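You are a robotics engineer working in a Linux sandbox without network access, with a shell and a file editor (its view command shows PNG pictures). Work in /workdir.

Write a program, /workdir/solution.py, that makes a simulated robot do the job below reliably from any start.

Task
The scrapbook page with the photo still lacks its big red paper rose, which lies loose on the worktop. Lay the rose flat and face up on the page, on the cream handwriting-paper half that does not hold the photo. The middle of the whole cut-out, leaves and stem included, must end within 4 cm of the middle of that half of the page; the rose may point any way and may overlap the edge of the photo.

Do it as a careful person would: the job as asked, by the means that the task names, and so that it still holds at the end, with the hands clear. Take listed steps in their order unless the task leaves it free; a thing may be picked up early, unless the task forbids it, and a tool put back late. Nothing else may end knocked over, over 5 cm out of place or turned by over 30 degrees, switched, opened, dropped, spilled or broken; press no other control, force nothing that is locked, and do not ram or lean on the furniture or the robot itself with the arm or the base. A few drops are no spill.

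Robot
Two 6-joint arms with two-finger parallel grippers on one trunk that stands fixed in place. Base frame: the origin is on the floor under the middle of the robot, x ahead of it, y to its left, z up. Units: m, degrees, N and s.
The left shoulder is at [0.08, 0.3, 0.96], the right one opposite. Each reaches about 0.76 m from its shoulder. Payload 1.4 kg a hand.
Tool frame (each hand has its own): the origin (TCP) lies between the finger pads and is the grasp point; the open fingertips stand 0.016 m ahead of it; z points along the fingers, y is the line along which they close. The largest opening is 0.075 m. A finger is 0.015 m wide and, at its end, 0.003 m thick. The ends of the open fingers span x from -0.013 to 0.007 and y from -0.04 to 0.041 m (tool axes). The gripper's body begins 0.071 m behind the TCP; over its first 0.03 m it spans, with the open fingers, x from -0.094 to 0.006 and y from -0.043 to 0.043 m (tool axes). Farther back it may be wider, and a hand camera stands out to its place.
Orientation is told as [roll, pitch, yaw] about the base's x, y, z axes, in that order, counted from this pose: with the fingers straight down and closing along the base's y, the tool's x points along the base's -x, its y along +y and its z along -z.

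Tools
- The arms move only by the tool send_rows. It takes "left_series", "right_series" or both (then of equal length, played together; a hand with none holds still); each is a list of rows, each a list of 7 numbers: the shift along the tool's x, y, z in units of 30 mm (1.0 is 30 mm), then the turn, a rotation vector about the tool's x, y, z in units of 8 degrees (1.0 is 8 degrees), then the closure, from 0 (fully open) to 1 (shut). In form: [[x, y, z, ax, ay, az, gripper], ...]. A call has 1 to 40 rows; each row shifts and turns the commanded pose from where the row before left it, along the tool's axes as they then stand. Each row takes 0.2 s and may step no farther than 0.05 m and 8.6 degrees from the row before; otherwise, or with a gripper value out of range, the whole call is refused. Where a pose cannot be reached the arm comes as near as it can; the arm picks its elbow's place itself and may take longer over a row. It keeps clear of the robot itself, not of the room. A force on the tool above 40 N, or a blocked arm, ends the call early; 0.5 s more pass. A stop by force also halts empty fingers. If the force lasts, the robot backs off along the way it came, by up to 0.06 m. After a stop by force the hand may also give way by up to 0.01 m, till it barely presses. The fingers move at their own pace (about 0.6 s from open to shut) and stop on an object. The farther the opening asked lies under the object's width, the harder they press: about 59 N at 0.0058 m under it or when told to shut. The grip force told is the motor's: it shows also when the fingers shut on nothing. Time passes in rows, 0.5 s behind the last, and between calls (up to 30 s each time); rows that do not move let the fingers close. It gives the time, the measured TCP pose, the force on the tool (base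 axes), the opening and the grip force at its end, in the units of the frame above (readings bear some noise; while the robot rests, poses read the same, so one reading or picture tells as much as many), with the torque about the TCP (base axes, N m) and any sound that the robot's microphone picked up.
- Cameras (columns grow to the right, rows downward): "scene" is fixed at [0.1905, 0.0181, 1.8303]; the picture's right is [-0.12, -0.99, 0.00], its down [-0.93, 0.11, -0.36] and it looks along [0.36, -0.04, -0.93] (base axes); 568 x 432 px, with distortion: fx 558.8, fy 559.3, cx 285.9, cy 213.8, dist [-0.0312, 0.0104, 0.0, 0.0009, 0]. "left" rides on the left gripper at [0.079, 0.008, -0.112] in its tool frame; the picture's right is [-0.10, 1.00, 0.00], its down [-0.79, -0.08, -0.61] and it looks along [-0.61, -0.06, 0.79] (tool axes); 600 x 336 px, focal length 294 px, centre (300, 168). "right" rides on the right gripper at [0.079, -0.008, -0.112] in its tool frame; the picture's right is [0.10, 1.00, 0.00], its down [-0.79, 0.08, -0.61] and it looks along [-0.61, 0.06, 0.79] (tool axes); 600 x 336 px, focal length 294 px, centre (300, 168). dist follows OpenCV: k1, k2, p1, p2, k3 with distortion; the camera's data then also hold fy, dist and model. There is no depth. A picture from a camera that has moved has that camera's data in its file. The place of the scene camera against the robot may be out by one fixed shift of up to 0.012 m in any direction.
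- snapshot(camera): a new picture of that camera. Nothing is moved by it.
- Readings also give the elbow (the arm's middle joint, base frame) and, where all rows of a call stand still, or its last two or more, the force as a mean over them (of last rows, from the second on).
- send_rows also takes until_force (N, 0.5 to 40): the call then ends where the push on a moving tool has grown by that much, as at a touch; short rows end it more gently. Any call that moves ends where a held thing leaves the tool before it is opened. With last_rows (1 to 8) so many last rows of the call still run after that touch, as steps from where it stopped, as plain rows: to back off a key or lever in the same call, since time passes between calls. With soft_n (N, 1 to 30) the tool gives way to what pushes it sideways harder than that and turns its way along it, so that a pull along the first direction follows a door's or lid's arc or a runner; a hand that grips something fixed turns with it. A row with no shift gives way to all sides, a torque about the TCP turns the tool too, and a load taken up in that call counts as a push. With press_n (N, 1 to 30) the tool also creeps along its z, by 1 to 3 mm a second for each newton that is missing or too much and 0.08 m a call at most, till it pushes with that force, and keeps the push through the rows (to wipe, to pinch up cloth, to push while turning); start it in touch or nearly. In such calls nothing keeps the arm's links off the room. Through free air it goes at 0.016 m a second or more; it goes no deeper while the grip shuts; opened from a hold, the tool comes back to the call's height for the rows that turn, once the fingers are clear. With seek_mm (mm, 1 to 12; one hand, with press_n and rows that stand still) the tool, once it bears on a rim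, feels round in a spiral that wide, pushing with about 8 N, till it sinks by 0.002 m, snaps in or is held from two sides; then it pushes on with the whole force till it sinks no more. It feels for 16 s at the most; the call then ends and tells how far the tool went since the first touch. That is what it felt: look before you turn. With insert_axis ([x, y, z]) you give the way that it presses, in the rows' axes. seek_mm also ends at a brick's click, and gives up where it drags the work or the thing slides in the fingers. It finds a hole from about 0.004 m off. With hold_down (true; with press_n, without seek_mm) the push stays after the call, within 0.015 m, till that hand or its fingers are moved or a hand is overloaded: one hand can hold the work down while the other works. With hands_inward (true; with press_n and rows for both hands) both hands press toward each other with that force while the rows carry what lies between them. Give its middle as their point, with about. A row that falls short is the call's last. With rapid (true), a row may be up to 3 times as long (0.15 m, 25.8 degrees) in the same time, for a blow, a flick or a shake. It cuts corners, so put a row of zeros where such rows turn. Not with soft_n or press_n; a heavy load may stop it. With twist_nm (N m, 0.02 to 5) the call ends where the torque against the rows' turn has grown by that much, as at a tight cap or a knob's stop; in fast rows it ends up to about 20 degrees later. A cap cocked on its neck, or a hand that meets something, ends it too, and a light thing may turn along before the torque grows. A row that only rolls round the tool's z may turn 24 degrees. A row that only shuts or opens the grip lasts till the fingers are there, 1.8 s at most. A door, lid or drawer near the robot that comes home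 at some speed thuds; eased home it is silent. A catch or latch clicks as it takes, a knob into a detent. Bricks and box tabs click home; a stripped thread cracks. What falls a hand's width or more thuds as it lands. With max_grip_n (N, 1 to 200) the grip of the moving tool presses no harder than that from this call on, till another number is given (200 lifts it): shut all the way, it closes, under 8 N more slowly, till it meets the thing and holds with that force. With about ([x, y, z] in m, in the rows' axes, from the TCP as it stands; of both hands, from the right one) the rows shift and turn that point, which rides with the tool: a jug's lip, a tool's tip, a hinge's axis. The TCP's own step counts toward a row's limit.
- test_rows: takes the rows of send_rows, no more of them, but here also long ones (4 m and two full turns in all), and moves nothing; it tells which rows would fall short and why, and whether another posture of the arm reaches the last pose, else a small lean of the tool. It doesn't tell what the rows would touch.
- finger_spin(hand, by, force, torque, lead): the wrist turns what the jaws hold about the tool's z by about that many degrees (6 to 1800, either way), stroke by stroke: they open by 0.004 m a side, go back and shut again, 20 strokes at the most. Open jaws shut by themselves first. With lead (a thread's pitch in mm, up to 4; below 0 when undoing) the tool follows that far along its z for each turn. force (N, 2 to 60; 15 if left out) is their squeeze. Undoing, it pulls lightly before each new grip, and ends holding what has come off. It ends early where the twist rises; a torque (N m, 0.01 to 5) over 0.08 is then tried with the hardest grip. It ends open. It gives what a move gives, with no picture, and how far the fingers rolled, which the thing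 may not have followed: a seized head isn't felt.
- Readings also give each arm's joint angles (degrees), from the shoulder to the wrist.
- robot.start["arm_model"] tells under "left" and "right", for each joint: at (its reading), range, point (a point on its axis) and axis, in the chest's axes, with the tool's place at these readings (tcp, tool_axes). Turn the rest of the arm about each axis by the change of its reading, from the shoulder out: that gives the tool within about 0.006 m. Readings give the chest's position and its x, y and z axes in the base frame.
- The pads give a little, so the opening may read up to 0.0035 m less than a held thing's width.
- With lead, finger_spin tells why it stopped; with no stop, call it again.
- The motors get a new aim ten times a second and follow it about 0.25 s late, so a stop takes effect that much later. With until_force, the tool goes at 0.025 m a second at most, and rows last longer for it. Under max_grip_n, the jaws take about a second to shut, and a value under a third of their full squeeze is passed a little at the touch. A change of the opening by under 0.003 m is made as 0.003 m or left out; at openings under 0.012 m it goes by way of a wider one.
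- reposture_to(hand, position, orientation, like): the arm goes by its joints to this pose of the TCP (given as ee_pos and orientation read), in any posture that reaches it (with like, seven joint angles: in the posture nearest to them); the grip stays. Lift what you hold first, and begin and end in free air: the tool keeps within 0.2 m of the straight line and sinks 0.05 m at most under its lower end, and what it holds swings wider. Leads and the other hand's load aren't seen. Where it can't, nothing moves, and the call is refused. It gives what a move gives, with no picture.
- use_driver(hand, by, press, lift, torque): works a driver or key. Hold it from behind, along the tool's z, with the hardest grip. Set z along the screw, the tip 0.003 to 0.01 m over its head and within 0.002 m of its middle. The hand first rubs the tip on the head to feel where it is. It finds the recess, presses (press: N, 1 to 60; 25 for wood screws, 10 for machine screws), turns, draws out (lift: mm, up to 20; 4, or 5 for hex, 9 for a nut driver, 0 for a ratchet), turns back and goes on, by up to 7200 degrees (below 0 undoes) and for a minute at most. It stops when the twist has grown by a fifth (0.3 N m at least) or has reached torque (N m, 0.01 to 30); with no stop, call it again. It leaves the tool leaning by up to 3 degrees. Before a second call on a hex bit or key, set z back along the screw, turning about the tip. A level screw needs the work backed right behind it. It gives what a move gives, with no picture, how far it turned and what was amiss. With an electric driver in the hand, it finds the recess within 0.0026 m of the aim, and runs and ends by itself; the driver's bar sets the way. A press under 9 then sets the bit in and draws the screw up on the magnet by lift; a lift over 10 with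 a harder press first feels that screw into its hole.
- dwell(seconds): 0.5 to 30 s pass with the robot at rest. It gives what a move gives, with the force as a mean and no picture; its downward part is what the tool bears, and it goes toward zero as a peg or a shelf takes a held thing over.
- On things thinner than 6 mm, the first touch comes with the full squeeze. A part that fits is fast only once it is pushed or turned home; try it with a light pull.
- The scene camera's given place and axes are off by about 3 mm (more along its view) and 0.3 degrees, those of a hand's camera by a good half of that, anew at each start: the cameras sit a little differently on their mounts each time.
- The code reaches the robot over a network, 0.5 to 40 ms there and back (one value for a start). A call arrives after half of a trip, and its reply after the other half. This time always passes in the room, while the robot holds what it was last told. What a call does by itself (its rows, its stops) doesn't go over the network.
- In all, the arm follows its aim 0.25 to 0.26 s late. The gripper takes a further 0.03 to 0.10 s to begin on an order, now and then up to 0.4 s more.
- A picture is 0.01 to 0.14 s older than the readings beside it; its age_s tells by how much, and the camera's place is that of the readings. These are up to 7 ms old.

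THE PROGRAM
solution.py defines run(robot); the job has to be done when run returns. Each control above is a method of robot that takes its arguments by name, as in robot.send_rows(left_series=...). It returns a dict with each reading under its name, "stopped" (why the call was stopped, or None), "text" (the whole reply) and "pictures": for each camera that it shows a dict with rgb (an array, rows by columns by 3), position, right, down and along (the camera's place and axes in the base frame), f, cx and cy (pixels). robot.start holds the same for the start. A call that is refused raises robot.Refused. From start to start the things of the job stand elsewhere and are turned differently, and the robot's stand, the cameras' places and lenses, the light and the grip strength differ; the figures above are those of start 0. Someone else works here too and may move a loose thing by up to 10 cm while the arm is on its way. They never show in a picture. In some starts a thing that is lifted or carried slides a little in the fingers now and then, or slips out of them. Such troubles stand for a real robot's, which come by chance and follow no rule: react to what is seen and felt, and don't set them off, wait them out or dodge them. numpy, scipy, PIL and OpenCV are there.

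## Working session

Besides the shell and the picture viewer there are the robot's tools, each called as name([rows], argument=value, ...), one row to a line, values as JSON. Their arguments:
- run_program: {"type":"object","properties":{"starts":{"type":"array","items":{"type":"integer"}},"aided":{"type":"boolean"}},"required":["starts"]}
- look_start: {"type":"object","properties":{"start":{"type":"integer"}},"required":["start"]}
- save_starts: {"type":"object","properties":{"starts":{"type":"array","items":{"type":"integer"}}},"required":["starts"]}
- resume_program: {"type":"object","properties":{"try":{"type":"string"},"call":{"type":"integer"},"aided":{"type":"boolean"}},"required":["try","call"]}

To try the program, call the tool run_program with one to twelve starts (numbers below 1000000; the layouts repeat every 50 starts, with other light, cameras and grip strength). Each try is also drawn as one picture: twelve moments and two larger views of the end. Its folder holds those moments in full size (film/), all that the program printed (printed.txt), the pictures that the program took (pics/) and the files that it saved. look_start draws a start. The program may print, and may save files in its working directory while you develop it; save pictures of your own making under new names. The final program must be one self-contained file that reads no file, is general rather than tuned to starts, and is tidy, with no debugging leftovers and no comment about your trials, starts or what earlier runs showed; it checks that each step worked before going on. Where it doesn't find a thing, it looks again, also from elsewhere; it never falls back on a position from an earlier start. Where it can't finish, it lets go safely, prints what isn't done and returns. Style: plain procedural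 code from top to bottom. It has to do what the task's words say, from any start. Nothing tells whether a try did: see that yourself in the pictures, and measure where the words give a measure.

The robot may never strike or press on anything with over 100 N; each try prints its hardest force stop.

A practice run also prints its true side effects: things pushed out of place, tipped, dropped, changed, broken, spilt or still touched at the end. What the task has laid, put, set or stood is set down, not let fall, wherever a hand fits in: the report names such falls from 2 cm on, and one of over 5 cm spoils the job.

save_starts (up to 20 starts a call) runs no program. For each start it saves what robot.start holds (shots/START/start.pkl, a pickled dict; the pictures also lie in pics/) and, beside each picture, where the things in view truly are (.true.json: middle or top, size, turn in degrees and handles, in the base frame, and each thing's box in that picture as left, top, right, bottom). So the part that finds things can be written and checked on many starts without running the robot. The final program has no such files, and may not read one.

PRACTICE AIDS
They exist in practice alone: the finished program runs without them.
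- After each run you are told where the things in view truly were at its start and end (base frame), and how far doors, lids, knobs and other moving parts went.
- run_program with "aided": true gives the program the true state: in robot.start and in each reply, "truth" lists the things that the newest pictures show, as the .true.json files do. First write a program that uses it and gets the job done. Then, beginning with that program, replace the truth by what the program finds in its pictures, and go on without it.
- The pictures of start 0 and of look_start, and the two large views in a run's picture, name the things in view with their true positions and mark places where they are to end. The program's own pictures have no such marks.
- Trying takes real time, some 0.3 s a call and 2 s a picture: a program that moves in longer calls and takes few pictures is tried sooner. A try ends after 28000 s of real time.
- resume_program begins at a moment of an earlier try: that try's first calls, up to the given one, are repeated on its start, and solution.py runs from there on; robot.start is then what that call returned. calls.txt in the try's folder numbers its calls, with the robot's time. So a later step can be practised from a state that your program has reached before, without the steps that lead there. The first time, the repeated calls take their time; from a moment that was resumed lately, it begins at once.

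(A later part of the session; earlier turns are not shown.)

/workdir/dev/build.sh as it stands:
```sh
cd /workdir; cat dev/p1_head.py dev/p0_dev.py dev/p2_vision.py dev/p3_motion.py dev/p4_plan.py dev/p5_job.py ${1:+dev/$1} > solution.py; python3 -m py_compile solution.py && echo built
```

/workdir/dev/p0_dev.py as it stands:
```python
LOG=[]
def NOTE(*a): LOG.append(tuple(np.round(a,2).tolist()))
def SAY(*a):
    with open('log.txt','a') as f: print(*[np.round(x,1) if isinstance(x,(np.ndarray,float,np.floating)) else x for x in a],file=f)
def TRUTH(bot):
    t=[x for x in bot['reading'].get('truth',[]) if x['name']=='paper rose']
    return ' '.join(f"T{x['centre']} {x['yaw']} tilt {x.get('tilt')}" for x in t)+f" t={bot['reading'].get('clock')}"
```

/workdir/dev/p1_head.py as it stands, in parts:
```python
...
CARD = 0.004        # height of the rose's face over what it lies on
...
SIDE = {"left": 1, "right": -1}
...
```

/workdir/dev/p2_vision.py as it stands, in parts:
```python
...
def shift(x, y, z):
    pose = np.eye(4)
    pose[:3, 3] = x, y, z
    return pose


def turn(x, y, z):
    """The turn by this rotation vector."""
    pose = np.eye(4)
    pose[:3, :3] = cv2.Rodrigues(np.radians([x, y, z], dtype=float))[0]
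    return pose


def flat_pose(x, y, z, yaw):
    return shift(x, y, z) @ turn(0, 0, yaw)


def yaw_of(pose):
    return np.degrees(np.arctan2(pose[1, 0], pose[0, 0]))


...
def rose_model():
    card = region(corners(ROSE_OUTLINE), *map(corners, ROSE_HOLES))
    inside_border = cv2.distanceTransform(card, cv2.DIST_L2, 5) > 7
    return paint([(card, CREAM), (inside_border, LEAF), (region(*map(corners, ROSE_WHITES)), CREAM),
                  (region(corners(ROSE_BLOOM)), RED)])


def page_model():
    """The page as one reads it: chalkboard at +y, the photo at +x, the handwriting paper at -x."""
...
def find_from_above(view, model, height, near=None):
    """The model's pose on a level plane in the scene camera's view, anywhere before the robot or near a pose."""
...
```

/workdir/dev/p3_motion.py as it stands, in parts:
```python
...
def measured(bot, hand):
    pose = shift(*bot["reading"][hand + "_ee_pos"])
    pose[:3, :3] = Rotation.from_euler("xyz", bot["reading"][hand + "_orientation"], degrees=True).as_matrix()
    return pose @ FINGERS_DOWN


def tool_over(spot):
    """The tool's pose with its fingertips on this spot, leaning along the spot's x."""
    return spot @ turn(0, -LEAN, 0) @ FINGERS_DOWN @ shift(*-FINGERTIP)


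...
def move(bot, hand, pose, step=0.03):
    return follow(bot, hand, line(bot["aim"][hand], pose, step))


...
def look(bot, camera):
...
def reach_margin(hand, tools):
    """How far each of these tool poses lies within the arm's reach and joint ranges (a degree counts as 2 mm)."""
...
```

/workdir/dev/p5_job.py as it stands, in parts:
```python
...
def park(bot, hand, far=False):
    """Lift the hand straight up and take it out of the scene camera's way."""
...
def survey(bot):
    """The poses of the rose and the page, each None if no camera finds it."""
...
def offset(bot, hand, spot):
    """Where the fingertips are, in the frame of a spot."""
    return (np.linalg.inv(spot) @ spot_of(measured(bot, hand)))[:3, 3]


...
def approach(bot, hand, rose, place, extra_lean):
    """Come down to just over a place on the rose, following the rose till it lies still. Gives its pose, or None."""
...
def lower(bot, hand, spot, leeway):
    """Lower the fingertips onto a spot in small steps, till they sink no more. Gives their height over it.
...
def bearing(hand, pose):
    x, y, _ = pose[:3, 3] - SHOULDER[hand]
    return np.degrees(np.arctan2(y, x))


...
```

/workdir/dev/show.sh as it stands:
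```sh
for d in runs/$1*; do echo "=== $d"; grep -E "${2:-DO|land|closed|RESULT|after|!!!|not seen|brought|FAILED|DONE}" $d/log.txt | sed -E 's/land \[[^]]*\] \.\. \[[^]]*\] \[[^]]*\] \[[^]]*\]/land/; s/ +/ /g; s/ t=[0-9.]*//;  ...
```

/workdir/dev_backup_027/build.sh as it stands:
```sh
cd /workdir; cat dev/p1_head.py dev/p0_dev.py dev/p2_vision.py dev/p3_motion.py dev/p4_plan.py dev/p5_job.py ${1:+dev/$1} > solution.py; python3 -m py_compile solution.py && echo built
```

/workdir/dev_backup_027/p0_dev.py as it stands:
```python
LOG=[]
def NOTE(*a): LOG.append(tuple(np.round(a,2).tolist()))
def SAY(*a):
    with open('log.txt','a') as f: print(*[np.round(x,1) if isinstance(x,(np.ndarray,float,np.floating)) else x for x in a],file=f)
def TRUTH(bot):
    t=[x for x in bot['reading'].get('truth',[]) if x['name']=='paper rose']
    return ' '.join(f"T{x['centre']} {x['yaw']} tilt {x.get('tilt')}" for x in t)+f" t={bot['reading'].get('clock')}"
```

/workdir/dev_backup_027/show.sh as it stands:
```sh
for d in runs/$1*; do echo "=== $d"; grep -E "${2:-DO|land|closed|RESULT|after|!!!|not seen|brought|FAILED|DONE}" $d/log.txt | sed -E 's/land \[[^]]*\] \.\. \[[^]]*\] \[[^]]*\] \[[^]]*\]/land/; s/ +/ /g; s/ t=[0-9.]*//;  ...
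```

run_program(starts=[35,5,31,37,32,26,38,39,12,13], aided=true)

```text
start 35: the program ran to its end; ended at 146 s after 118 calls; force stops 0; side effects: none; picture: runs/034_start35/film.png
truly, at the start (base frame, m): paper rose middle [0.522, -0.287, 0.903], turned 89.0 degrees; scrapbook page middle [0.57, 0.0, 0.9], turned -90.0 degrees; park photo middle [0.522, -0.042, 0.901], turned -90.0 degrees; foam square middle [0.683, 0.293, 0.901], turned -90.0 degrees; foam square middle [0.683, 0.306, 0.901], turned -90.0 degrees; foam square middle [0.683, 0.281, 0.901], turned -90.0 degrees; foam square middle [0.683, 0.269, 0.901], turned -90.0 degrees; foam square middle [0.695, 0.293, 0.901], turned -90.0 degrees; foam square middle [0.695, 0.306, 0.901], turned -90.0 degrees; foam square middle [0.695, 0.281, 0.901], turned -90.0 degrees; foam square middle [0.695, 0.269, 0.901], turned -90.0 degrees; foam square middle [0.695, 0.256, 0.901], turned -90.0 degrees; foam square middle [0.695, 0.244, 0.901], turned -90.0 degrees; foam square middle [0.695, 0.231, 0.901], turned -90.0 degrees; foam square middle [0.708, 0.293, 0.901], turned -90.0 degrees; foam square middle [0.708, 0.306, 0.901], turned -90.0 degrees
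truly, at the end (base frame, m): paper rose middle [0.564, 0.077, 0.904], turned -139.0 degrees; scrapbook page middle [0.572, -0.004, 0.9], turned -90.0 degrees; top right drawer unit drawer middle [0.627, -0.6, 0.779], slid to 0.0 (shut 0.0, open 0.475); foam square middle [0.683, 0.306, 0.901], turned -90.0 degrees; foam square middle [0.683, 0.293, 0.901], turned -90.0 degrees; foam square middle [0.695, 0.306, 0.901], turned -90.0 degrees; foam square middle [0.683, 0.281, 0.901], turned -90.0 degrees; foam square middle [0.695, 0.293, 0.901], turned -90.0 degrees; foam square middle [0.683, 0.269, 0.901], turned -90.0 degrees; foam square middle [0.708, 0.306, 0.901], turned -90.0 degrees; foam square middle [0.695, 0.281, 0.901], turned -90.0 degrees; foam square middle [0.708, 0.293, 0.901], turned -90.0 degrees; foam square middle [0.695, 0.269, 0.901], turned -90.0 degrees; foam square middle [0.72, 0.306, 0.901], turned -90.0 degrees; foam square middle [0.708, 0.281, 0.901], turned -90.0 degrees; foam square middle [0.695, 0.256, 0.901], turned -90.0 degrees
truly, parts that move: top left drawer unit drawer slides from 0 (shut) to 475 (open) mm: 0 at the start, 0 to 0 on the way, 0 at the end; top right drawer unit drawer slides from 0 (shut) to 475 (open) mm: 0 at the start, 0 to 0 on the way, 0 at the end; top middle drawer unit drawer slides from 0 (shut) to 475 (open) mm: 0 at the start, 0 to 0 on the way, 0 at the end; second right drawer unit drawer slides from 0 (shut) to 475 (open) mm: 0 at the start, 0 to 0 on the way, 0 at the end; second middle drawer unit drawer slides from 0 (shut) to 475 (open) mm: 0 at the start, 0 to 0 on the way, 0 at the end
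A move ended early: stopped in row 5 (right hand): the held thing left the tool; the commanded pose is now the measured one
The right hand missed or lost the rose (left leaves from the stem); looking again.
A move ended early: stopped in row 6 (right hand): the held thing left the tool; the commanded pose is now the measured one
The right hand missed or lost the rose (stem); looking again.
Done: the rose lies 6 mm from the middle of the page's free half.

start 5: the program ran to its end; ended at 120 s after 102 calls; force stops 0; side effects: none; picture: runs/034_start5/film.png
truly, at the start (base frame, m): paper rose middle [0.564, -0.319, 0.903], turned 33.0 degrees; scrapbook page middle [0.57, 0.05, 0.9], turned -90.0 degrees; park photo middle [0.522, 0.008, 0.901], turned -90.0 degrees; foam square middle [0.683, 0.319, 0.901], turned -90.0 degrees; foam square middle [0.683, 0.331, 0.901], turned -90.0 degrees; foam square middle [0.683, 0.343, 0.901], turned -90.0 degrees; foam square middle [0.683, 0.356, 0.901], turned -90.0 degrees; foam square middle [0.695, 0.294, 0.901], turned -90.0 degrees; foam square middle [0.695, 0.306, 0.901], turned -90.0 degrees; foam square middle [0.695, 0.281, 0.901], turned -90.0 degrees; foam square middle [0.695, 0.319, 0.901], turned -90.0 degrees; foam square middle [0.695, 0.331, 0.901], turned -90.0 degrees; foam square middle [0.695, 0.343, 0.901], turned -90.0 degrees; foam square middle [0.695, 0.356, 0.901], turned -90.0 degrees; foam square middle [0.708, 0.294, 0.901], turned -90.0 degrees; foam square middle [0.708, 0.306, 0.901], turned -90.0 degrees
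truly, at the end (base frame, m): paper rose middle [0.566, 0.124, 0.903], turned -56.0 degrees; scrapbook page middle [0.569, 0.051, 0.9], turned -90.0 degrees; top right drawer unit drawer middle [0.627, -0.55, 0.779], slid to 0.0 (shut 0.0, open 0.475); foam square middle [0.683, 0.356, 0.901], turned -90.0 degrees; top left drawer unit drawer middle [0.627, 0.65, 0.779], slid to 0.0 (shut 0.0, open 0.475); foam square middle [0.683, 0.343, 0.901], turned -90.0 degrees; foam square middle [0.695, 0.356, 0.901], turned -90.0 degrees; foam square middle [0.683, 0.331, 0.901], turned -90.0 degrees; foam square middle [0.695, 0.343, 0.901], turned -90.0 degrees; foam square middle [0.683, 0.319, 0.901], turned -90.0 degrees; foam square middle [0.695, 0.331, 0.901], turned -90.0 degrees; foam square middle [0.708, 0.356, 0.901], turned -90.0 degrees; foam square middle [0.708, 0.343, 0.901], turned -90.0 degrees; foam square middle [0.695, 0.319, 0.901], turned -90.0 degrees; foam square middle [0.708, 0.331, 0.901], turned -90.0 degrees; foam square middle [0.72, 0.356, 0.901], turned -90.0 degrees
truly, parts that move: top left drawer unit drawer slides from 0 (shut) to 475 (open) mm: 0 at the start, 0 to 0 on the way, 0 at the end; top right drawer unit drawer slides from 0 (shut) to 475 (open) mm: 0 at the start, 0 to 0 on the way, 0 at the end; second right drawer unit drawer slides from 0 (shut) to 475 (open) mm: 0 at the start, 0 to 0 on the way, 0 at the end; top middle drawer unit drawer slides from 0 (shut) to 475 (open) mm: 0 at the start, 0 to 0 on the way, 0 at the end; second middle drawer unit drawer slides from 0 (shut) to 475 (open) mm: 0 at the start, 0 to 0 on the way, 0 at the end
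Done: the rose lies 3 mm from the middle of the page's free half.

start 31: the program ran to its end; ended at 24 s after 19 calls; force stops 0; side effects: none; picture: runs/034_start31/film.png
truly, at the start (base frame, m): paper rose middle [0.634, -0.413, 0.903], turned 24.0 degrees; scrapbook page middle [0.62, 0.0, 0.9], turned -90.0 degrees; foam square middle [0.733, 0.293, 0.901], turned -90.0 degrees; foam square middle [0.733, 0.281, 0.901], turned -90.0 degrees; foam square middle [0.733, 0.269, 0.901], turned -90.0 degrees; foam square middle [0.745, 0.269, 0.901], turned -90.0 degrees; foam square middle [0.745, 0.256, 0.901], turned -90.0 degrees; foam square middle [0.745, 0.244, 0.901], turned -90.0 degrees; foam square middle [0.745, 0.231, 0.901], turned -90.0 degrees; foam square middle [0.758, 0.256, 0.901], turned -90.0 degrees; foam square middle [0.758, 0.244, 0.901], turned -90.0 degrees; foam square middle [0.758, 0.231, 0.901], turned -90.0 degrees; foam square middle [0.758, 0.219, 0.901], turned -90.0 degrees; foam square middle [0.758, 0.207, 0.901], turned -90.0 degrees; foam square liner middle [0.77, 0.25, 0.9], turned -90.0 degrees; foam square middle [0.77, 0.231, 0.901], turned -90.0 degrees
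truly, at the end (base frame, m): paper rose middle [0.672, -0.378, 0.903], turned 23.0 degrees; scrapbook page middle [0.62, 0.0, 0.9], turned -90.0 degrees; top right drawer unit drawer middle [0.677, -0.6, 0.779], slid to 0.0 (shut 0.0, open 0.475); top left drawer unit drawer middle [0.677, 0.6, 0.779], slid to 0.0 (shut 0.0, open 0.475); foam square middle [0.733, 0.293, 0.901], turned -90.0 degrees
truly, parts that move: top left drawer unit drawer slides from 0 (shut) to 475 (open) mm: 0 at the start, 0 to 0 on the way, 0 at the end; top right drawer unit drawer slides from 0 (shut) to 475 (open) mm: 0 at the start, 0 to 0 on the way, 0 at the end; second right drawer unit drawer slides from 0 (shut) to 475 (open) mm: 0 at the start, 0 to 0 on the way, 0 at the end; top middle drawer unit drawer slides from 0 (shut) to 475 (open) mm: 0 at the start, 0 to 0 on the way, 0 at the end
The right hand missed or lost the rose (stem from above); looking again.
Not done: the rose is 452 mm from its place, and no hand gets it there.

start 37: the program ran to its end; ended at 22 s after 17 calls; force stops 0; side effects: none; picture: runs/034_start37/film.png
truly, at the start (base frame, m): paper rose middle [0.618, -0.366, 0.903], turned 37.0 degrees; scrapbook page middle [0.62, 0.05, 0.9], turned -90.0 degrees; foam square middle [0.733, 0.319, 0.901], turned -90.0 degrees; foam square middle [0.733, 0.331, 0.901], turned -90.0 degrees; foam square middle [0.733, 0.343, 0.901], turned -90.0 degrees; park photo middle [0.572, 0.008, 0.901], turned -90.0 degrees; foam square middle [0.733, 0.356, 0.901], turned -90.0 degrees; foam square middle [0.745, 0.294, 0.901], turned -90.0 degrees; foam square middle [0.745, 0.306, 0.901], turned -90.0 degrees; foam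 square middle [0.745, 0.281, 0.901], turned -90.0 degrees; foam square middle [0.745, 0.319, 0.901], turned -90.0 degrees; foam square middle [0.745, 0.331, 0.901], turned -90.0 degrees; foam square middle [0.745, 0.343, 0.901], turned -90.0 degrees; foam square middle [0.745, 0.356, 0.901], turned -90.0 degrees; foam square middle [0.758, 0.294, 0.901], turned -90.0 degrees; foam square middle [0.758, 0.306, 0.901], turned -90.0 degrees
truly, at the end (base frame, m): paper rose middle [0.697, -0.347, 0.903], turned 36.0 degrees; scrapbook page middle [0.62, 0.05, 0.9], turned -90.0 degrees; top right drawer unit drawer middle [0.677, -0.55, 0.779], slid to 0.0 (shut 0.0, open 0.475); top left drawer unit drawer middle [0.677, 0.65, 0.779], slid to 0.0 (shut 0.0, open 0.475); foam square middle [0.733, 0.356, 0.901], turned -90.0 degrees; foam square middle [0.733, 0.343, 0.901], turned -90.0 degrees; foam square middle [0.733, 0.331, 0.901], turned -90.0 degrees; foam square middle [0.745, 0.356, 0.901], turned -90.0 degrees; foam square middle [0.733, 0.319, 0.901], turned -90.0 degrees; foam square middle [0.745, 0.343, 0.901], turned -90.0 degrees; foam square middle [0.745, 0.331, 0.901], turned -90.0 degrees; foam square middle [0.758, 0.356, 0.901], turned -90.0 degrees
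truly, parts that move: top right drawer unit drawer slides from 0 (shut) to 475 (open) mm: 0 at the start, 0 to 0 on the way, 0 at the end; top left drawer unit drawer slides from 0 (shut) to 475 (open) mm: 0 at the start, 0 to 0 on the way, 0 at the end; second right drawer unit drawer slides from 0 (shut) to 475 (open) mm: 0 at the start, 0 to 0 on the way, 0 at the end
The right hand missed or lost the rose (stem from above); looking again.
Not done: the rose is 474 mm from its place, and no hand gets it there.

start 32: the program ran to its end; ended at 157 s after 101 calls; force stops 0; side effects: none; picture: runs/034_start32/film.png
truly, at the start (base frame, m): paper rose middle [0.615, -0.282, 0.903], turned 63.0 degrees; scrapbook page middle [0.57, 0.05, 0.9], turned -90.0 degrees; park photo middle [0.522, 0.008, 0.901], turned -90.0 degrees; foam square middle [0.683, 0.319, 0.901], turned -90.0 degrees; foam square middle [0.683, 0.331, 0.901], turned -90.0 degrees; foam square middle [0.683, 0.343, 0.901], turned -90.0 degrees; foam square middle [0.683, 0.356, 0.901], turned -90.0 degrees; foam square middle [0.695, 0.294, 0.901], turned -90.0 degrees; foam square middle [0.695, 0.306, 0.901], turned -90.0 degrees; foam square middle [0.695, 0.281, 0.901], turned -90.0 degrees; foam square middle [0.695, 0.319, 0.901], turned -90.0 degrees; foam square middle [0.695, 0.331, 0.901], turned -90.0 degrees; foam square middle [0.695, 0.343, 0.901], turned -90.0 degrees; foam square middle [0.695, 0.356, 0.901], turned -90.0 degrees; foam square middle [0.708, 0.294, 0.901], turned -90.0 degrees; foam square middle [0.708, 0.306, 0.901], turned -90.0 degrees
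truly, at the end (base frame, m): paper rose middle [0.705, -0.302, 0.903], turned 60.0 degrees; scrapbook page middle [0.57, 0.05, 0.9], turned -90.0 degrees; top right drawer unit drawer middle [0.627, -0.55, 0.779], slid to 0.0 (shut 0.0, open 0.475); foam square middle [0.683, 0.356, 0.901], turned -90.0 degrees; top left drawer unit drawer middle [0.627, 0.65, 0.779], slid to 0.0 (shut 0.0, open 0.475); foam square middle [0.683, 0.343, 0.901], turned -90.0 degrees; foam square middle [0.695, 0.356, 0.901], turned -90.0 degrees; foam square middle [0.683, 0.331, 0.901], turned -90.0 degrees; foam square middle [0.695, 0.343, 0.901], turned -90.0 degrees; foam square middle [0.683, 0.319, 0.901], turned -90.0 degrees; foam square middle [0.695, 0.331, 0.901], turned -90.0 degrees; foam square middle [0.708, 0.356, 0.901], turned -90.0 degrees; foam square middle [0.708, 0.343, 0.901], turned -90.0 degrees; foam square middle [0.695, 0.319, 0.901], turned -90.0 degrees; foam square middle [0.708, 0.331, 0.901], turned -90.0 degrees; foam square middle [0.72, 0.356, 0.901], turned -90.0 degrees
truly, parts that move: top left drawer unit drawer slides from 0 (shut) to 475 (open) mm: 0 at the start, 0 to 0 on the way, 0 at the end; top right drawer unit drawer slides from 0 (shut) to 475 (open) mm: 0 at the start, 0 to 0 on the way, 0 at the end; top middle drawer unit drawer slides from 0 (shut) to 475 (open) mm: 0 at the start, 0 to 0 on the way, 0 at the end; second middle drawer unit drawer slides from 0 (shut) to 475 (open) mm: 0 at the start, 0 to 0 on the way, 0 at the end
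A move ended early: out of reach
The right hand missed or lost the rose (top leaf); looking again.
The right hand missed or lost the rose (top leaf from above); looking again.
The right hand missed or lost the rose (top leaf from above); looking again.
The right hand missed or lost the rose (top leaf from above); looking again.
The right hand missed or lost the rose (top leaf from above); looking again.
The right hand missed or lost the rose (top leaf from above); looking again.
The right hand missed or lost the rose (top leaf from above); looking again.
The right hand missed or lost the rose (top leaf from above); looking again.
The right hand missed or lost the rose (top leaf from above); looking again.
The right hand missed or lost the rose (top leaf from above); looking again.
The right hand missed or lost the rose (top leaf from above); looking again.
The right hand missed or lost the rose (top leaf from above); looking again.
The right hand missed or lost the rose (top leaf from above); looking again.
The right hand missed or lost the rose (top leaf from above); looking again.
The right hand missed or lost the rose (top leaf from above); looking again.
Not done: the rose is 446 mm from its place, and no hand gets it there.

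start 26: the program ran to its end; ended at 89 s after 74 calls; force stops 0; side effects: none; picture: runs/034_start26/film.png
truly, at the start (base frame, m): paper rose middle [0.558, -0.329, 0.903], turned 168.0 degrees; scrapbook page middle [0.62, 0.05, 0.9], turned -90.0 degrees; park photo middle [0.572, 0.008, 0.901], turned -90.0 degrees; foam square liner middle [0.77, 0.3, 0.9], turned -90.0 degrees; top middle drawer unit drawer middle [0.677, 0.05, 0.779], slid to 0.0 (shut 0.0, open 0.475); top right drawer unit drawer middle [0.677, -0.55, 0.779], slid to 0.0 (shut 0.0, open 0.475)
truly, at the end (base frame, m): paper rose middle [0.617, 0.118, 0.903], turned -47.0 degrees; scrapbook page middle [0.62, 0.05, 0.9], turned -90.0 degrees; top right drawer unit drawer middle [0.677, -0.55, 0.779], slid to 0.0 (shut 0.0, open 0.475); top left drawer unit drawer middle [0.677, 0.65, 0.779], slid to 0.0 (shut 0.0, open 0.475)
truly, parts that move: top middle drawer unit drawer slides from 0 (shut) to 475 (open) mm: 0 at the start, 0 to 0 on the way, 0 at the end; top right drawer unit drawer slides from 0 (shut) to 475 (open) mm: 0 at the start, 0 to 0 on the way, 0 at the end; top left drawer unit drawer slides from 0 (shut) to 475 (open) mm: 0 at the start, 0 to 0 on the way, 0 at the end; second right drawer unit drawer slides from 0 (shut) to 475 (open) mm: 0 at the start, 0 to 0 on the way, 0 at the end; second middle drawer unit drawer slides from 0 (shut) to 475 (open) mm: 0 at the start, 0 to 0 on the way, 0 at the end
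Done: the rose lies 4 mm from the middle of the page's free half.

start 38: the program ran to its end; ended at 50 s after 42 calls; force stops 0; side effects: none; picture: runs/034_start38/film.png
truly, at the start (base frame, m): paper rose middle [0.62, -0.298, 0.903], turned -114.0 degrees; scrapbook page middle [0.57, 0.05, 0.9], turned -90.0 degrees; park photo middle [0.522, 0.008, 0.901], turned -90.0 degrees; foam square middle [0.683, 0.319, 0.901], turned -90.0 degrees; foam square middle [0.683, 0.331, 0.901], turned -90.0 degrees; foam square middle [0.683, 0.343, 0.901], turned -90.0 degrees; foam square middle [0.683, 0.356, 0.901], turned -90.0 degrees; foam square middle [0.695, 0.294, 0.901], turned -90.0 degrees; foam square middle [0.695, 0.306, 0.901], turned -90.0 degrees; foam square middle [0.695, 0.281, 0.901], turned -90.0 degrees; foam square middle [0.695, 0.319, 0.901], turned -90.0 degrees; foam square middle [0.695, 0.331, 0.901], turned -90.0 degrees; foam square middle [0.695, 0.343, 0.901], turned -90.0 degrees; foam square middle [0.695, 0.356, 0.901], turned -90.0 degrees; foam square middle [0.708, 0.294, 0.901], turned -90.0 degrees; foam square middle [0.708, 0.306, 0.901], turned -90.0 degrees
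truly, at the end (base frame, m): paper rose middle [0.569, 0.118, 0.903], turned -50.0 degrees; scrapbook page middle [0.569, 0.05, 0.9], turned -90.0 degrees; top right drawer unit drawer middle [0.627, -0.55, 0.779], slid to 0.0 (shut 0.0, open 0.475); foam square middle [0.683, 0.356, 0.901], turned -90.0 degrees; top left drawer unit drawer middle [0.627, 0.65, 0.779], slid to 0.0 (shut 0.0, open 0.475); foam square middle [0.683, 0.343, 0.901], turned -90.0 degrees; foam square middle [0.695, 0.356, 0.901], turned -90.0 degrees; foam square middle [0.683, 0.331, 0.901], turned -90.0 degrees; foam square middle [0.695, 0.343, 0.901], turned -90.0 degrees; foam square middle [0.683, 0.319, 0.901], turned -90.0 degrees; foam square middle [0.695, 0.331, 0.901], turned -90.0 degrees; foam square middle [0.708, 0.356, 0.901], turned -90.0 degrees; foam square middle [0.708, 0.343, 0.901], turned -90.0 degrees; foam square middle [0.695, 0.319, 0.901], turned -90.0 degrees; foam square middle [0.708, 0.331, 0.901], turned -90.0 degrees; foam square middle [0.72, 0.356, 0.901], turned -90.0 degrees
truly, parts that move: top left drawer unit drawer slides from 0 (shut) to 475 (open) mm: 0 at the start, 0 to 0 on the way, 0 at the end; top right drawer unit drawer slides from 0 (shut) to 475 (open) mm: 0 at the start, 0 to 0 on the way, 0 at the end; top middle drawer unit drawer slides from 0 (shut) to 475 (open) mm: 0 at the start, 0 to 0 on the way, 0 at the end; second middle drawer unit drawer slides from 0 (shut) to 475 (open) mm: 0 at the start, 0 to 0 on the way, 0 at the end
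Done: the rose lies 2 mm from the middle of the page's free half.

start 39: the program ran to its end; ended at 50 s after 40 calls; force stops 0; side effects: none; picture: runs/034_start39/film.png
truly, at the start (base frame, m): paper rose middle [0.525, -0.302, 0.903], turned -141.0 degrees; scrapbook page middle [0.57, 0.05, 0.9], turned -90.0 degrees; park photo middle [0.522, 0.008, 0.901], turned -90.0 degrees; foam square middle [0.683, 0.319, 0.901], turned -90.0 degrees; foam square middle [0.683, 0.331, 0.901], turned -90.0 degrees; foam square middle [0.683, 0.343, 0.901], turned -90.0 degrees; foam square middle [0.683, 0.356, 0.901], turned -90.0 degrees; foam square middle [0.695, 0.294, 0.901], turned -90.0 degrees; foam square middle [0.695, 0.306, 0.901], turned -90.0 degrees; foam square middle [0.695, 0.281, 0.901], turned -90.0 degrees; foam square middle [0.695, 0.319, 0.901], turned -90.0 degrees; foam square middle [0.695, 0.331, 0.901], turned -90.0 degrees; foam square middle [0.695, 0.343, 0.901], turned -90.0 degrees; foam square middle [0.695, 0.356, 0.901], turned -90.0 degrees; foam square middle [0.708, 0.294, 0.901], turned -90.0 degrees; foam square middle [0.708, 0.306, 0.901], turned -90.0 degrees
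truly, at the end (base frame, m): paper rose middle [0.572, 0.121, 0.903], turned -52.0 degrees; scrapbook page middle [0.57, 0.05, 0.9], turned -90.0 degrees; top right drawer unit drawer middle [0.627, -0.55, 0.779], slid to 0.0 (shut 0.0, open 0.475); foam square middle [0.683, 0.356, 0.901], turned -90.0 degrees; top left drawer unit drawer middle [0.627, 0.65, 0.779], slid to 0.0 (shut 0.0, open 0.475); foam square middle [0.683, 0.343, 0.901], turned -90.0 degrees; foam square middle [0.695, 0.356, 0.901], turned -90.0 degrees; foam square middle [0.683, 0.331, 0.901], turned -90.0 degrees; foam square middle [0.695, 0.343, 0.901], turned -90.0 degrees; foam square middle [0.683, 0.319, 0.901], turned -90.0 degrees; foam square middle [0.708, 0.356, 0.901], turned -90.0 degrees; foam square middle [0.695, 0.331, 0.901], turned -90.0 degrees; foam square middle [0.708, 0.343, 0.901], turned -90.0 degrees; foam square middle [0.695, 0.319, 0.901], turned -90.0 degrees; foam square middle [0.708, 0.331, 0.901], turned -90.0 degrees; foam square middle [0.72, 0.356, 0.901], turned -90.0 degrees
truly, parts that move: top left drawer unit drawer slides from 0 (shut) to 475 (open) mm: 0 at the start, 0 to 0 on the way, 0 at the end; top right drawer unit drawer slides from 0 (shut) to 475 (open) mm: 0 at the start, 0 to 0 on the way, 0 at the end; top middle drawer unit drawer slides from 0 (shut) to 475 (open) mm: 0 at the start, 0 to 0 on the way, 0 at the end; second middle drawer unit drawer slides from 0 (shut) to 475 (open) mm: 0 at the start, 0 to 0 on the way, 0 at the end
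Done: the rose lies 3 mm from the middle of the page's free half.

start 12: the program ran to its end; ended at 51 s after 42 calls; force stops 0; side effects: none; picture: runs/034_start12/film.png
truly, at the start (base frame, m): paper rose middle [0.532, -0.296, 0.903], turned -50.0 degrees; scrapbook page middle [0.52, 0.05, 0.9], turned -90.0 degrees; park photo middle [0.472, 0.008, 0.901], turned -90.0 degrees; top right drawer unit drawer middle [0.577, -0.55, 0.779], slid to 0.0 (shut 0.0, open 0.475); foam square middle [0.633, 0.319, 0.901], turned -90.0 degrees; foam square middle [0.633, 0.331, 0.901], turned -90.0 degrees; foam square middle [0.633, 0.343, 0.901], turned -90.0 degrees; foam square middle [0.645, 0.281, 0.901], turned -90.0 degrees; foam square middle [0.645, 0.294, 0.901], turned -90.0 degrees; foam square middle [0.633, 0.356, 0.901], turned -90.0 degrees; foam square middle [0.645, 0.306, 0.901], turned -90.0 degrees; foam square middle [0.645, 0.319, 0.901], turned -90.0 degrees; top middle drawer unit drawer middle [0.577, 0.05, 0.779], slid to 0.0 (shut 0.0, open 0.475); foam square middle [0.645, 0.331, 0.901], turned -90.0 degrees; foam square middle [0.658, 0.257, 0.901], turned -90.0 degrees; foam square middle [0.658, 0.269, 0.901], turned -90.0 degrees
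truly, at the end (base frame, m): paper rose middle [0.519, 0.119, 0.903], turned -45.0 degrees; scrapbook page middle [0.52, 0.048, 0.9], turned -90.0 degrees; foam square middle [0.633, 0.356, 0.901], turned -90.0 degrees; foam square middle [0.633, 0.343, 0.901], turned -90.0 degrees; top left drawer unit drawer middle [0.577, 0.65, 0.779], slid to 0.0 (shut 0.0, open 0.475); foam square middle [0.645, 0.356, 0.901], turned -90.0 degrees; foam square middle [0.633, 0.331, 0.901], turned -90.0 degrees; foam square middle [0.645, 0.343, 0.901], turned -90.0 degrees; foam square middle [0.633, 0.319, 0.901], turned -90.0 degrees; foam square middle [0.658, 0.356, 0.901], turned -90.0 degrees; foam square middle [0.645, 0.331, 0.901], turned -90.0 degrees; foam square middle [0.658, 0.343, 0.901], turned -90.0 degrees; foam square middle [0.645, 0.319, 0.901], turned -90.0 degrees; foam square middle [0.67, 0.356, 0.901], turned -90.0 degrees; foam square middle [0.658, 0.331, 0.901], turned -90.0 degrees; foam square middle [0.645, 0.306, 0.901], turned -90.0 degrees
truly, parts that move: top right drawer unit drawer slides from 0 (shut) to 475 (open) mm: 0 at the start, 0 to 0 on the way, 0 at the end; top middle drawer unit drawer slides from 0 (shut) to 475 (open) mm: 0 at the start, 0 to 0 on the way, 0 at the end; top left drawer unit drawer slides from 0 (shut) to 475 (open) mm: 0 at the start, 0 to 0 on the way, 0 at the end; second middle drawer unit drawer slides from 0 (shut) to 475 (open) mm: 0 at the start, 0 to 0 on the way, 0 at the end
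Done: the rose lies 1 mm from the middle of the page's free half.

start 13: the program ran to its end; ended at 87 s after 72 calls; force stops 0; side effects: none; picture: runs/034_start13/film.png
truly, at the start (base frame, m): paper rose middle [0.53, -0.187, 0.903], turned 109.0 degrees; scrapbook page middle [0.57, 0.1, 0.9], turned -90.0 degrees; park photo middle [0.522, 0.058, 0.901], turned -90.0 degrees; foam square middle [0.683, 0.369, 0.901], turned -90.0 degrees; foam square middle [0.683, 0.381, 0.901], turned -90.0 degrees; foam square middle [0.683, 0.393, 0.901], turned -90.0 degrees; foam square middle [0.695, 0.331, 0.901], turned -90.0 degrees; foam square middle [0.683, 0.406, 0.901], turned -90.0 degrees; foam square middle [0.695, 0.344, 0.901], turned -90.0 degrees; foam square middle [0.695, 0.356, 0.901], turned -90.0 degrees; top middle drawer unit drawer middle [0.627, 0.1, 0.779], slid to 0.0 (shut 0.0, open 0.475); top right drawer unit drawer middle [0.627, -0.5, 0.779], slid to 0.0 (shut 0.0, open 0.475); foam square middle [0.695, 0.369, 0.901], turned -90.0 degrees; foam square middle [0.695, 0.381, 0.901], turned -90.0 degrees; foam square middle [0.695, 0.393, 0.901], turned -90.0 degrees; foam square middle [0.708, 0.307, 0.901], turned -90.0 degrees
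truly, at the end (base frame, m): paper rose middle [0.565, 0.177, 0.904], turned -137.0 degrees; scrapbook page middle [0.57, 0.1, 0.9], turned -90.0 degrees; foam square middle [0.683, 0.406, 0.901], turned -90.0 degrees; foam square middle [0.683, 0.393, 0.901], turned -90.0 degrees; foam square middle [0.683, 0.381, 0.901], turned -90.0 degrees; top right drawer unit drawer middle [0.627, -0.5, 0.779], slid to 0.0 (shut 0.0, open 0.475); foam square middle [0.695, 0.406, 0.901], turned -90.0 degrees; foam square middle [0.683, 0.369, 0.901], turned -90.0 degrees; foam square middle [0.695, 0.393, 0.901], turned -90.0 degrees; foam square middle [0.695, 0.381, 0.901], turned -90.0 degrees; foam square middle [0.708, 0.406, 0.901], turned -90.0 degrees; foam square middle [0.695, 0.369, 0.901], turned -90.0 degrees; foam square middle [0.708, 0.393, 0.901], turned -90.0 degrees; foam square middle [0.695, 0.356, 0.901], turned -90.0 degrees; foam square middle [0.708, 0.381, 0.901], turned -90.0 degrees; foam square middle [0.695, 0.344, 0.901], turned -90.0 degrees
truly, parts that move: top middle drawer unit drawer slides from 0 (shut) to 475 (open) mm: 0 at the start, 0 to 0 on the way, 0 at the end; top right drawer unit drawer slides from 0 (shut) to 475 (open) mm: 0 at the start, 0 to 0 on the way, 0 at the end; second middle drawer unit drawer slides from 0 (shut) to 475 (open) mm: 0 at the start, 0 to 0 on the way, 0 at the end
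Done: the rose lies 1 mm from the middle of the page's free half.
```

```bash
cd /workdir && sh dev/show.sh 034 'DO|closed|!!!|not seen|over goal|FAILED|DONE|hover' 130
```

```text
=== runs/034_start12
DO right stem 0 heading 50.6 to [507.4 112.7] -45.0 True
 closed 6.6 [1. 1.9 1.6]
 over goal [10.1 11.3] 0.6 [(0.44, 1.0), (0.33, 1.0), (0.43, 1.0), (0.16, 1.0)] T[0.509, 0.109, 0.928] -45.0 tilt 1
DONE 1.3 moves 1
=== runs/034_start13
DO right top leaf 0 heading -21.3 to [476.6 -205.1] -160.0 False
 closed 29.8 [1.1 0.1 -1.4]
DO left stem 0 heading -59.0 to [569.7 177.9] -135.0 True
 closed 6.4 [1.1 -0.4 0. ]
 over goal [9.3 3.6] -3.6 [(0.55, 1.0), (0.2, 1.0), (0.18, 1.0), (0.17, 1.0)] T[0.556, 0.173, 0.917] -138.0 tilt 6
DONE 1.3 moves 2
=== runs/034_start26
DO right left leaves from the stem 0 heading 26.2 to [518.2 -299.5] -145.0 False
 closed 53.5 [1.8 0.4 -2.4]
DO right stem 0 heading -42.2 to [610.8 120.3] -50.0 True
 closed 6.4 [0.9 0.1 -0.5]
 over goal [6.9 4.2] 4.6 [(0.52, 1.0), (0.52, 1.0), (0.41, 1.0), (0.5, 1.0)] T[0.611, 0.116, 0.931] -47.0 tilt 5
DONE 4.1 moves 2
=== runs/034_start31
DO right stem from above 10 heading -55.3 to [540. -309.9] 5.0 False
 hover 8 4.0
 hover 0 -18.5
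 FAILED 26.3 T[0.672, -0.378, 0.903] 23.0 tilt 0
=== runs/034_start32
DO right top leaf 0 heading -66.3 to [476. -260.] -160.0 False
!!! stopped None ['right hand out of reach, approached as far as the arm can: row 3 (row 3: joint 4 at its end (1 is at the should
 hover 10 -54.4
 FAILED 45.9 T[0.705, -0.302, 0.903] 60.0 tilt 0
DO right top leaf from above 10 heading -54.6 to [476.5 -259.3] -170.0 False
 hover 10 -5.4
 FAILED 49.0 T[0.705, -0.302, 0.903] 60.0 tilt 0
DO right top leaf from above 10 heading -54.6 to [476.5 -259.4] -170.0 False
 hover 10 -5.8
 FAILED 49.0 T[0.705, -0.302, 0.903] 60.0 tilt 0
DO right top leaf from above 10 heading -54.6 to [476.6 -259.4] -170.0 False
 hover 10 -5.2
 FAILED 49.0 T[0.705, -0.302, 0.903] 60.0 tilt 0
DO right top leaf from above 10 heading -54.6 to [476.6 -259.4] -170.0 False
 hover 10 -5.1
 FAILED 49.0 T[0.705, -0.302, 0.903] 60.0 tilt 0
DO right top leaf from above 10 heading -54.6 to [476.6 -259.4] -170.0 False
 hover 10 -5.3
 FAILED 49.0 T[0.705, -0.302, 0.903] 60.0 tilt 0
DO right top leaf from above 10 heading -54.6 to [476.6 -259.4] -170.0 False
 hover 10 -4.5
 FAILED 49.0 T[0.705, -0.302, 0.903] 60.0 tilt 0
DO right top leaf from above 10 heading -54.6 to [476.6 -259.4] -170.0 False
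 hover 10 -5.8
 FAILED 49.0 T[0.705, -0.302, 0.903] 60.0 tilt 0
DO right top leaf from above 10 heading -54.6 to [476.5 -259.4] -170.0 False
 hover 10 -7.1
 FAILED 49.0 T[0.705, -0.302, 0.903] 60.0 tilt 0
DO right top leaf from above 10 heading -54.6 to [476.6 -259.4] -170.0 False
 hover 10 -4.8
 FAILED 49.0 T[0.705, -0.302, 0.903] 60.0 tilt 0
DO right top leaf from above 10 heading -54.6 to [476.6 -259.4] -170.0 False
 hover 10 -5.2
 FAILED 49.0 T[0.705, -0.302, 0.903] 60.0 tilt 0
DO right top leaf from above 10 heading -54.6 to [476.6 -259.4] -170.0 False
 hover 10 -5.9
 FAILED 49.0 T[0.705, -0.302, 0.903] 60.0 tilt 0
DO right top leaf from above 10 heading -54.6 to [476.6 -259.4] -170.0 False
 hover 10 -5.4
 FAILED 49.0 T[0.705, -0.302, 0.903] 60.0 tilt 0
DO right top leaf from above 10 heading -54.6 to [476.6 -259.4] -170.0 False
 hover 10 -6.2
 FAILED 49.0 T[0.705, -0.302, 0.903] 60.0 tilt 0
DO right top leaf from above 10 heading -54.6 to [476.5 -259.3] -170.0 False
 hover 10 -5.5
 FAILED 49.0 T[0.705, -0.302, 0.903] 60.0 tilt 0
=== runs/034_start35
DO right left leaves from the stem 0 heading -52.8 to [476.1 -312.9] -145.0 False
 closed 52.8 [1.8 -0.4 2.1]
!!! stopped stopped in row 5 (right hand): the held thing left the tool; 
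 FAILED 23.4 T[0.524, -0.285, 0.903] 86.0 tilt 0
DO right top leaf 0 heading -43.5 to [476.9 -311.4] -165.0 False
 closed 29.8 [1.1 -0.6 0.5]
DO right stem 0 heading -61.1 to [566.8 67.4] -50.0 True
 closed 6.4 [0.8 -1.5 1.6]
!!! stopped stopped in row 6 (right hand): the held thing left the tool; 
 FAILED 0.0 T[0.48, -0.257, 0.903] -152.0 tilt 0
DO left stem 0 heading -50.8 to [563.1 73.4] -140.0 True
 closed 6.7 [6.5 -0. 1.3]
 over goal [12.7 -4. ] 0.7 [(0.55, 1.0), (0.2, 1.0), (0.18, 1.0), (0.18, 1.0)] T[0.552, 0.08, 0.921] -139.0 tilt 1
DONE 6.5 moves 4
=== runs/034_start37
DO right stem from above 5 heading -42.5 to [529.6 -295.4] 10.0 False
 hover 10 -3.8
 FAILED 25.7 T[0.697, -0.347, 0.903] 36.0 tilt 0
=== runs/034_start38
DO right stem 0 heading -13.6 to [573.2 124.1] -50.0 True
 closed 6.4 [2. 0.1 -1. ]
 over goal [0.3 2.9] 0.7 [(0.55, 1.0), (0.53, 1.0), (0.54, 1.0), (0.18, 1.0)] T[0.569, 0.117, 0.928] -50.0 tilt 2
DONE 1.8 moves 1
=== runs/034_start39
DO right stem 0 heading -40.1 to [563.6 118. ] -50.0 True
 closed 6.5 [0.9 -0. -0.8]
 over goal [9.4 6.7] -2.4 [(0.5, 1.0), (0.3, 1.0), (0.5, 1.0), (0.2, 1.0)] T[0.562, 0.115, 0.921] -52.0 tilt 1
DONE 3.5 moves 1
=== runs/034_start5
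DO right stem from above 0 heading -46.3 to [481.8 -309.8] 5.0 False
 closed 6.6 [1.1 -0.7 0.6]
DO right left leaves 0 heading 37.8 to [605.7 -350.3] -70.0 False
 closed 53.6 [1. 1.6 -0.4]
DO right stem 0 heading 24.4 to [567.4 115. ] -50.0 True
 closed 6.5 [2.4 -0.5 0.3]
 over goal [2.2 22.8] -6.5 [(0.59, 1.0), (0.59, 1.0), (0.24, 1.0), (0.22, 1.0)] T[0.563, 0.098, 0.933] -56.0 tilt 4
DONE 3.1 moves 3
```

```bash
cd /workdir && python3 - <<'E'
import glob,re,numpy as np
n=0;mv=[]
for f in sorted(glob.glob('runs/*/log.txt')):
    if f.split('/')[1][:3] in ('028','029','030','031','032','033'): continue
    L=open(f).read().split('\n'); T=[]
    for l in L:
        if l.strip().startswith(('closed','dragged','pushed')): break
        m=re.search(r'T\[([-\d.]+), ([-\d.]+), [-\d.]+\] ([-\d.]+)',l)
        if m: T.append([float(x) for x in m.groups()])
    if len(T)>1:
        n+=1; d=np.array(T[-1])-T[0]
        if np.hypot(*d[:2])>0.02: mv.append((f.split('/')[1],(d[:2]*1000).round().tolist(),d[2]))
print(n,len(mv)); [print(m) for m in mv]
E
cat > dev/ex13.py <<'E'
def hook(bot,hand,rose,at,skew,pull_dir,length=0.08):
    p=rose@shift(at[0]/1000,at[1]/1000,-CARD); head=bearing(hand,p)+skew
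    place=flat_pose(at[0]/1000,at[1]/1000,-CARD,head-yaw_of(rose))
    lean=next((e for e in range(-15,11) if reach_margin(hand,tool_over(rose@place@shift(0,0,0.016)@turn(0,-e,0)))>0.012),10)
    SAY('DO hook',at,'local heading',head-yaw_of(rose),'lean',40+lean,TRUTH(bot))
    bot['closure'][hand]=0.95
    r=approach(bot,hand,rose,place,lean)
    if r is None: SAY('   no approach'); return
    lower(bot,hand,r@place,0.0015)
    way=(r@turn(0,0,pull_dir))[:3,0]*length/5
    for i in range(5):
        ok=move(bot,hand,shift(*way)@bot['aim'][hand],0.004)
        look(bot,hand)
        SAY('   dragged',ok,offset(bot,hand,shift(*way*(i+1))@r@place)*1000,bot['reading'][hand+'_ft_force'],TRUTH(bot))
def run(robot):
    bot = {"robot": robot, "reading": robot.start, "closure": dict.fromkeys(SIDE, 0.0),
           "rose": rose_model(), "page": page_model()}
    bot["aim"] = {hand: measured(bot, hand) for hand in SIDE}
    hand='right'; park(bot,hand); park(bot,'left')
    rose,page=survey(bot); y0=yaw_of(rose)
    for at,skew,d in [((58,94),0,160),((58,94),-20,170),((60,98),-30,150)]:
        hook(bot,hand,rose,at,skew,d)
        park(bot,hand)
        rose=find_from_above(look(bot,'scene'),bot['rose'],0.904); SAY('   after',TRUTH(bot))
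        if abs(yaw_of(rose)-y0)>25: break
E
sh dev/build.sh ex13.py; tail -2 runs/034_start37/calls.txt;  tail -1 runs/034_start31/calls.txt; head -22 runs/034_start32/calls.txt | tail -9
```

```text
83 29
('008_start24', [42.0, 77.0], np.float64(-4.0))
('008_start35', [21.0, -51.0], np.float64(9.0))
('011_start14', [-63.0, 35.0], np.float64(1.0))
('011_start18', [67.0, 19.0], np.float64(-2.0))
('012_start18', [1.0, -73.0], np.float64(1.0))
('012_start32', [8.0, -58.0], np.float64(3.0))
('014_start1', [-34.0, 53.0], np.float64(-2.0))
('015_start22', [-31.0, 72.0], np.float64(0.0))
('016_start2', [64.0, 8.0], np.float64(0.0))
('017_start2', [-32.0, -78.0], np.float64(1.0))
('018_start2', [83.0, 40.0], np.float64(-1.0))
('018_start22', [-11.0, -98.0], np.float64(3.0))
('019_start1', [30.0, 53.0], np.float64(-2.0))
('020_start10', [-27.0, -81.0], np.float64(0.0))
('020_start19', [73.0, 67.0], np.float64(-1.0))
('020_start22', [41.0, 35.0], np.float64(0.0))
('021_start22', [-45.0, 76.0], np.float64(0.0))
('022_start32', [62.0, 0.0], np.float64(0.0))
('023_start16', [-26.0, -48.0], np.float64(0.0))
('024_start17', [75.0, 4.0], np.float64(1.0))
('025_start17', [78.0, 62.0], np.float64(1.0))
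('026_start29', [37.0, 51.0], np.float64(0.0))
('026_start7', [0.0, 90.0], np.float64(2.0))
('027_start16', [-8.0, -61.0], np.float64(-1.0))
('027_start18', [-27.0, -46.0], np.float64(2.0))
('027_start31', [44.0, -86.0], np.float64(-1.0))
('034_start31', [38.0, 35.0], np.float64(-1.0))
('034_start32', [90.0, -20.0], np.float64(-3.0))
('034_start37', [79.0, 19.0], np.float64(-1.0))
built
16 22.1 s reposture_to
17 22.1 s snapshot
19 24.5 s snapshot
14 19.4 s send_rows
15 21.9 s send_rows
16 22.6 s reposture_to
17 22.6 s snapshot
18 27.5 s send_rows
19 27.5 s snapshot
20 28.7 s send_rows
21 31.2 s send_rows
22 31.9 s reposture_to
```

resume_program(try="034_start37", call=17, aided=true)

```text
start 37: the program ran to its end; ended at 102 s after 89 calls; force stops 0; side effects: none; picture: runs/035_start37/film.png
truly, at the start (base frame, m): paper rose middle [0.618, -0.366, 0.903], turned 37.0 degrees; scrapbook page middle [0.62, 0.05, 0.9], turned -90.0 degrees; foam square middle [0.733, 0.319, 0.901], turned -90.0 degrees; foam square middle [0.733, 0.331, 0.901], turned -90.0 degrees; foam square middle [0.733, 0.343, 0.901], turned -90.0 degrees; park photo middle [0.572, 0.008, 0.901], turned -90.0 degrees; foam square middle [0.733, 0.356, 0.901], turned -90.0 degrees; foam square middle [0.745, 0.294, 0.901], turned -90.0 degrees; foam square middle [0.745, 0.306, 0.901], turned -90.0 degrees; foam square middle [0.745, 0.281, 0.901], turned -90.0 degrees; foam square middle [0.745, 0.319, 0.901], turned -90.0 degrees; foam square middle [0.745, 0.331, 0.901], turned -90.0 degrees; foam square middle [0.745, 0.343, 0.901], turned -90.0 degrees; foam square middle [0.745, 0.356, 0.901], turned -90.0 degrees; foam square middle [0.758, 0.294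, 0.901], turned -90.0 degrees; foam square middle [0.758, 0.306, 0.901], turned -90.0 degrees
truly, at the end (base frame, m): paper rose middle [0.678, -0.348, 0.903], turned 65.0 degrees; scrapbook page middle [0.62, 0.05, 0.9], turned -90.0 degrees; top right drawer unit drawer middle [0.677, -0.55, 0.779], slid to 0.0 (shut 0.0, open 0.475); top left drawer unit drawer middle [0.677, 0.65, 0.779], slid to 0.0 (shut 0.0, open 0.475); foam square middle [0.733, 0.356, 0.901], turned -90.0 degrees; foam square middle [0.733, 0.343, 0.901], turned -90.0 degrees; foam square middle [0.733, 0.331, 0.901], turned -90.0 degrees; foam square middle [0.745, 0.356, 0.901], turned -90.0 degrees; foam square middle [0.733, 0.319, 0.901], turned -90.0 degrees; foam square middle [0.745, 0.343, 0.901], turned -90.0 degrees; foam square middle [0.745, 0.331, 0.901], turned -90.0 degrees; foam square middle [0.758, 0.356, 0.901], turned -90.0 degrees
truly, parts that move: top right drawer unit drawer slides from 0 (shut) to 475 (open) mm: 0 at the start, 0 to 0 on the way, 0 at the end; top left drawer unit drawer slides from 0 (shut) to 475 (open) mm: 0 at the start, 0 to 0 on the way, 0 at the end; second right drawer unit drawer slides from 0 (shut) to 475 (open) mm: 0 at the start, 0 to 0 on the way, 0 at the end; top middle drawer unit drawer slides from 0 (shut) to 475 (open) mm: 0 at the start, 0 to 0 on the way, 0 at the end; second middle drawer unit drawer slides from 0 (shut) to 475 (open) mm: 0 at the start, 0 to 0 on the way, 0 at the end
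```

```bash
cd /workdir && sh dev/build.sh; sh dev/show.sh 035 'DO|closed|!!!|not seen|RESULT|after|land|dragged|no appr' 170 | head -70
```

```text
built
=== runs/035_start37
DO hook (58, 94) local heading -29.9 lean 43 T[0.697, -0.347, 0.903] 36.0 tilt 0
 land [2.4, -0.0, 1.1, 8.1] [7.8, 0.1, 3.8]
 dragged True [9.6 2. 1.4] [10.2, 1.3, 1.6] T[0.697, -0.347, 0.903] 36.0 tilt 0
 dragged True [7.6 1.5 1.7] [8.2, -0.1, 2.7] T[0.693, -0.346, 0.916] 43.0 tilt 8
 dragged True [7.9 1.7 2.1] [6.8, 1.5, 1.6] T[0.685, -0.348, 0.917] 47.0 tilt 9
 dragged True [9.1 1.3 2.7] [9.5, 1.4, 1.9] T[0.677, -0.35, 0.917] 50.0 tilt 9
 dragged True [12.4 2.1 2.3] [10.2, 1.3, 0.2] T[0.67, -0.351, 0.903] 54.0 tilt 0
 after T[0.67, -0.351, 0.903] 54.0 tilt 0
DO hook (58, 94) local heading -68.2 lean 31 T[0.67, -0.351, 0.903] 54.0 tilt 0
 land [0.8, 0.6, -0.9, 7.6] [10.7, 1.0, 6.6]
 dragged True [9.3 12.1 -0.3] [8.1, 2.6, 2.5] T[0.67, -0.351, 0.903] 54.0 tilt 0
 dragged True [14.5 19.5 -0.1] [9.3, 3.5, 1.7] T[0.67, -0.351, 0.903] 54.0 tilt 0
 dragged True [16.8 19.7 4.7] [9.1, 1.7, 2.6] T[0.67, -0.351, 0.903] 54.0 tilt 0
 dragged True [14.4 16.1 4.8] [6.8, 1.6, 2.1] T[0.67, -0.351, 0.903] 54.0 tilt 0
 dragged True [13.4 14.7 1.6] [7.0, 2.0, 2.1] T[0.67, -0.351, 0.903] 54.0 tilt 0
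 after T[0.67, -0.351, 0.903] 54.0 tilt 0
DO hook (60, 98) local heading -77.8 lean 33 T[0.67, -0.351, 0.903] 54.0 tilt 0
 land [0.2, -0.1, -1.1, 8.4] [8.1, 2.1, 7.0]
 dragged True [10.8 10.9 -0.2] [11.2, 2.4, 2.8] T[0.67, -0.351, 0.903] 54.0 tilt 0
 dragged True [17.1 17.1 0.6] [13.9, 3.0, 1.6] T[0.67, -0.351, 0.903] 54.0 tilt 0
 dragged True [15.6 16.4 0.5] [8.6, 2.5, 1.9] T[0.678, -0.348, 0.903] 65.0 tilt 0
 dragged True [8.9 18.2 0.9] [8.0, 2.8, 2.8] T[0.678, -0.348, 0.903] 65.0 tilt 0
 dragged True [9.9 18. 1.3] [9.3, 3.4, 2.2] T[0.678, -0.348, 0.903] 65.0 tilt 0
 after T[0.678, -0.348, 0.903] 65.0 tilt 0
```

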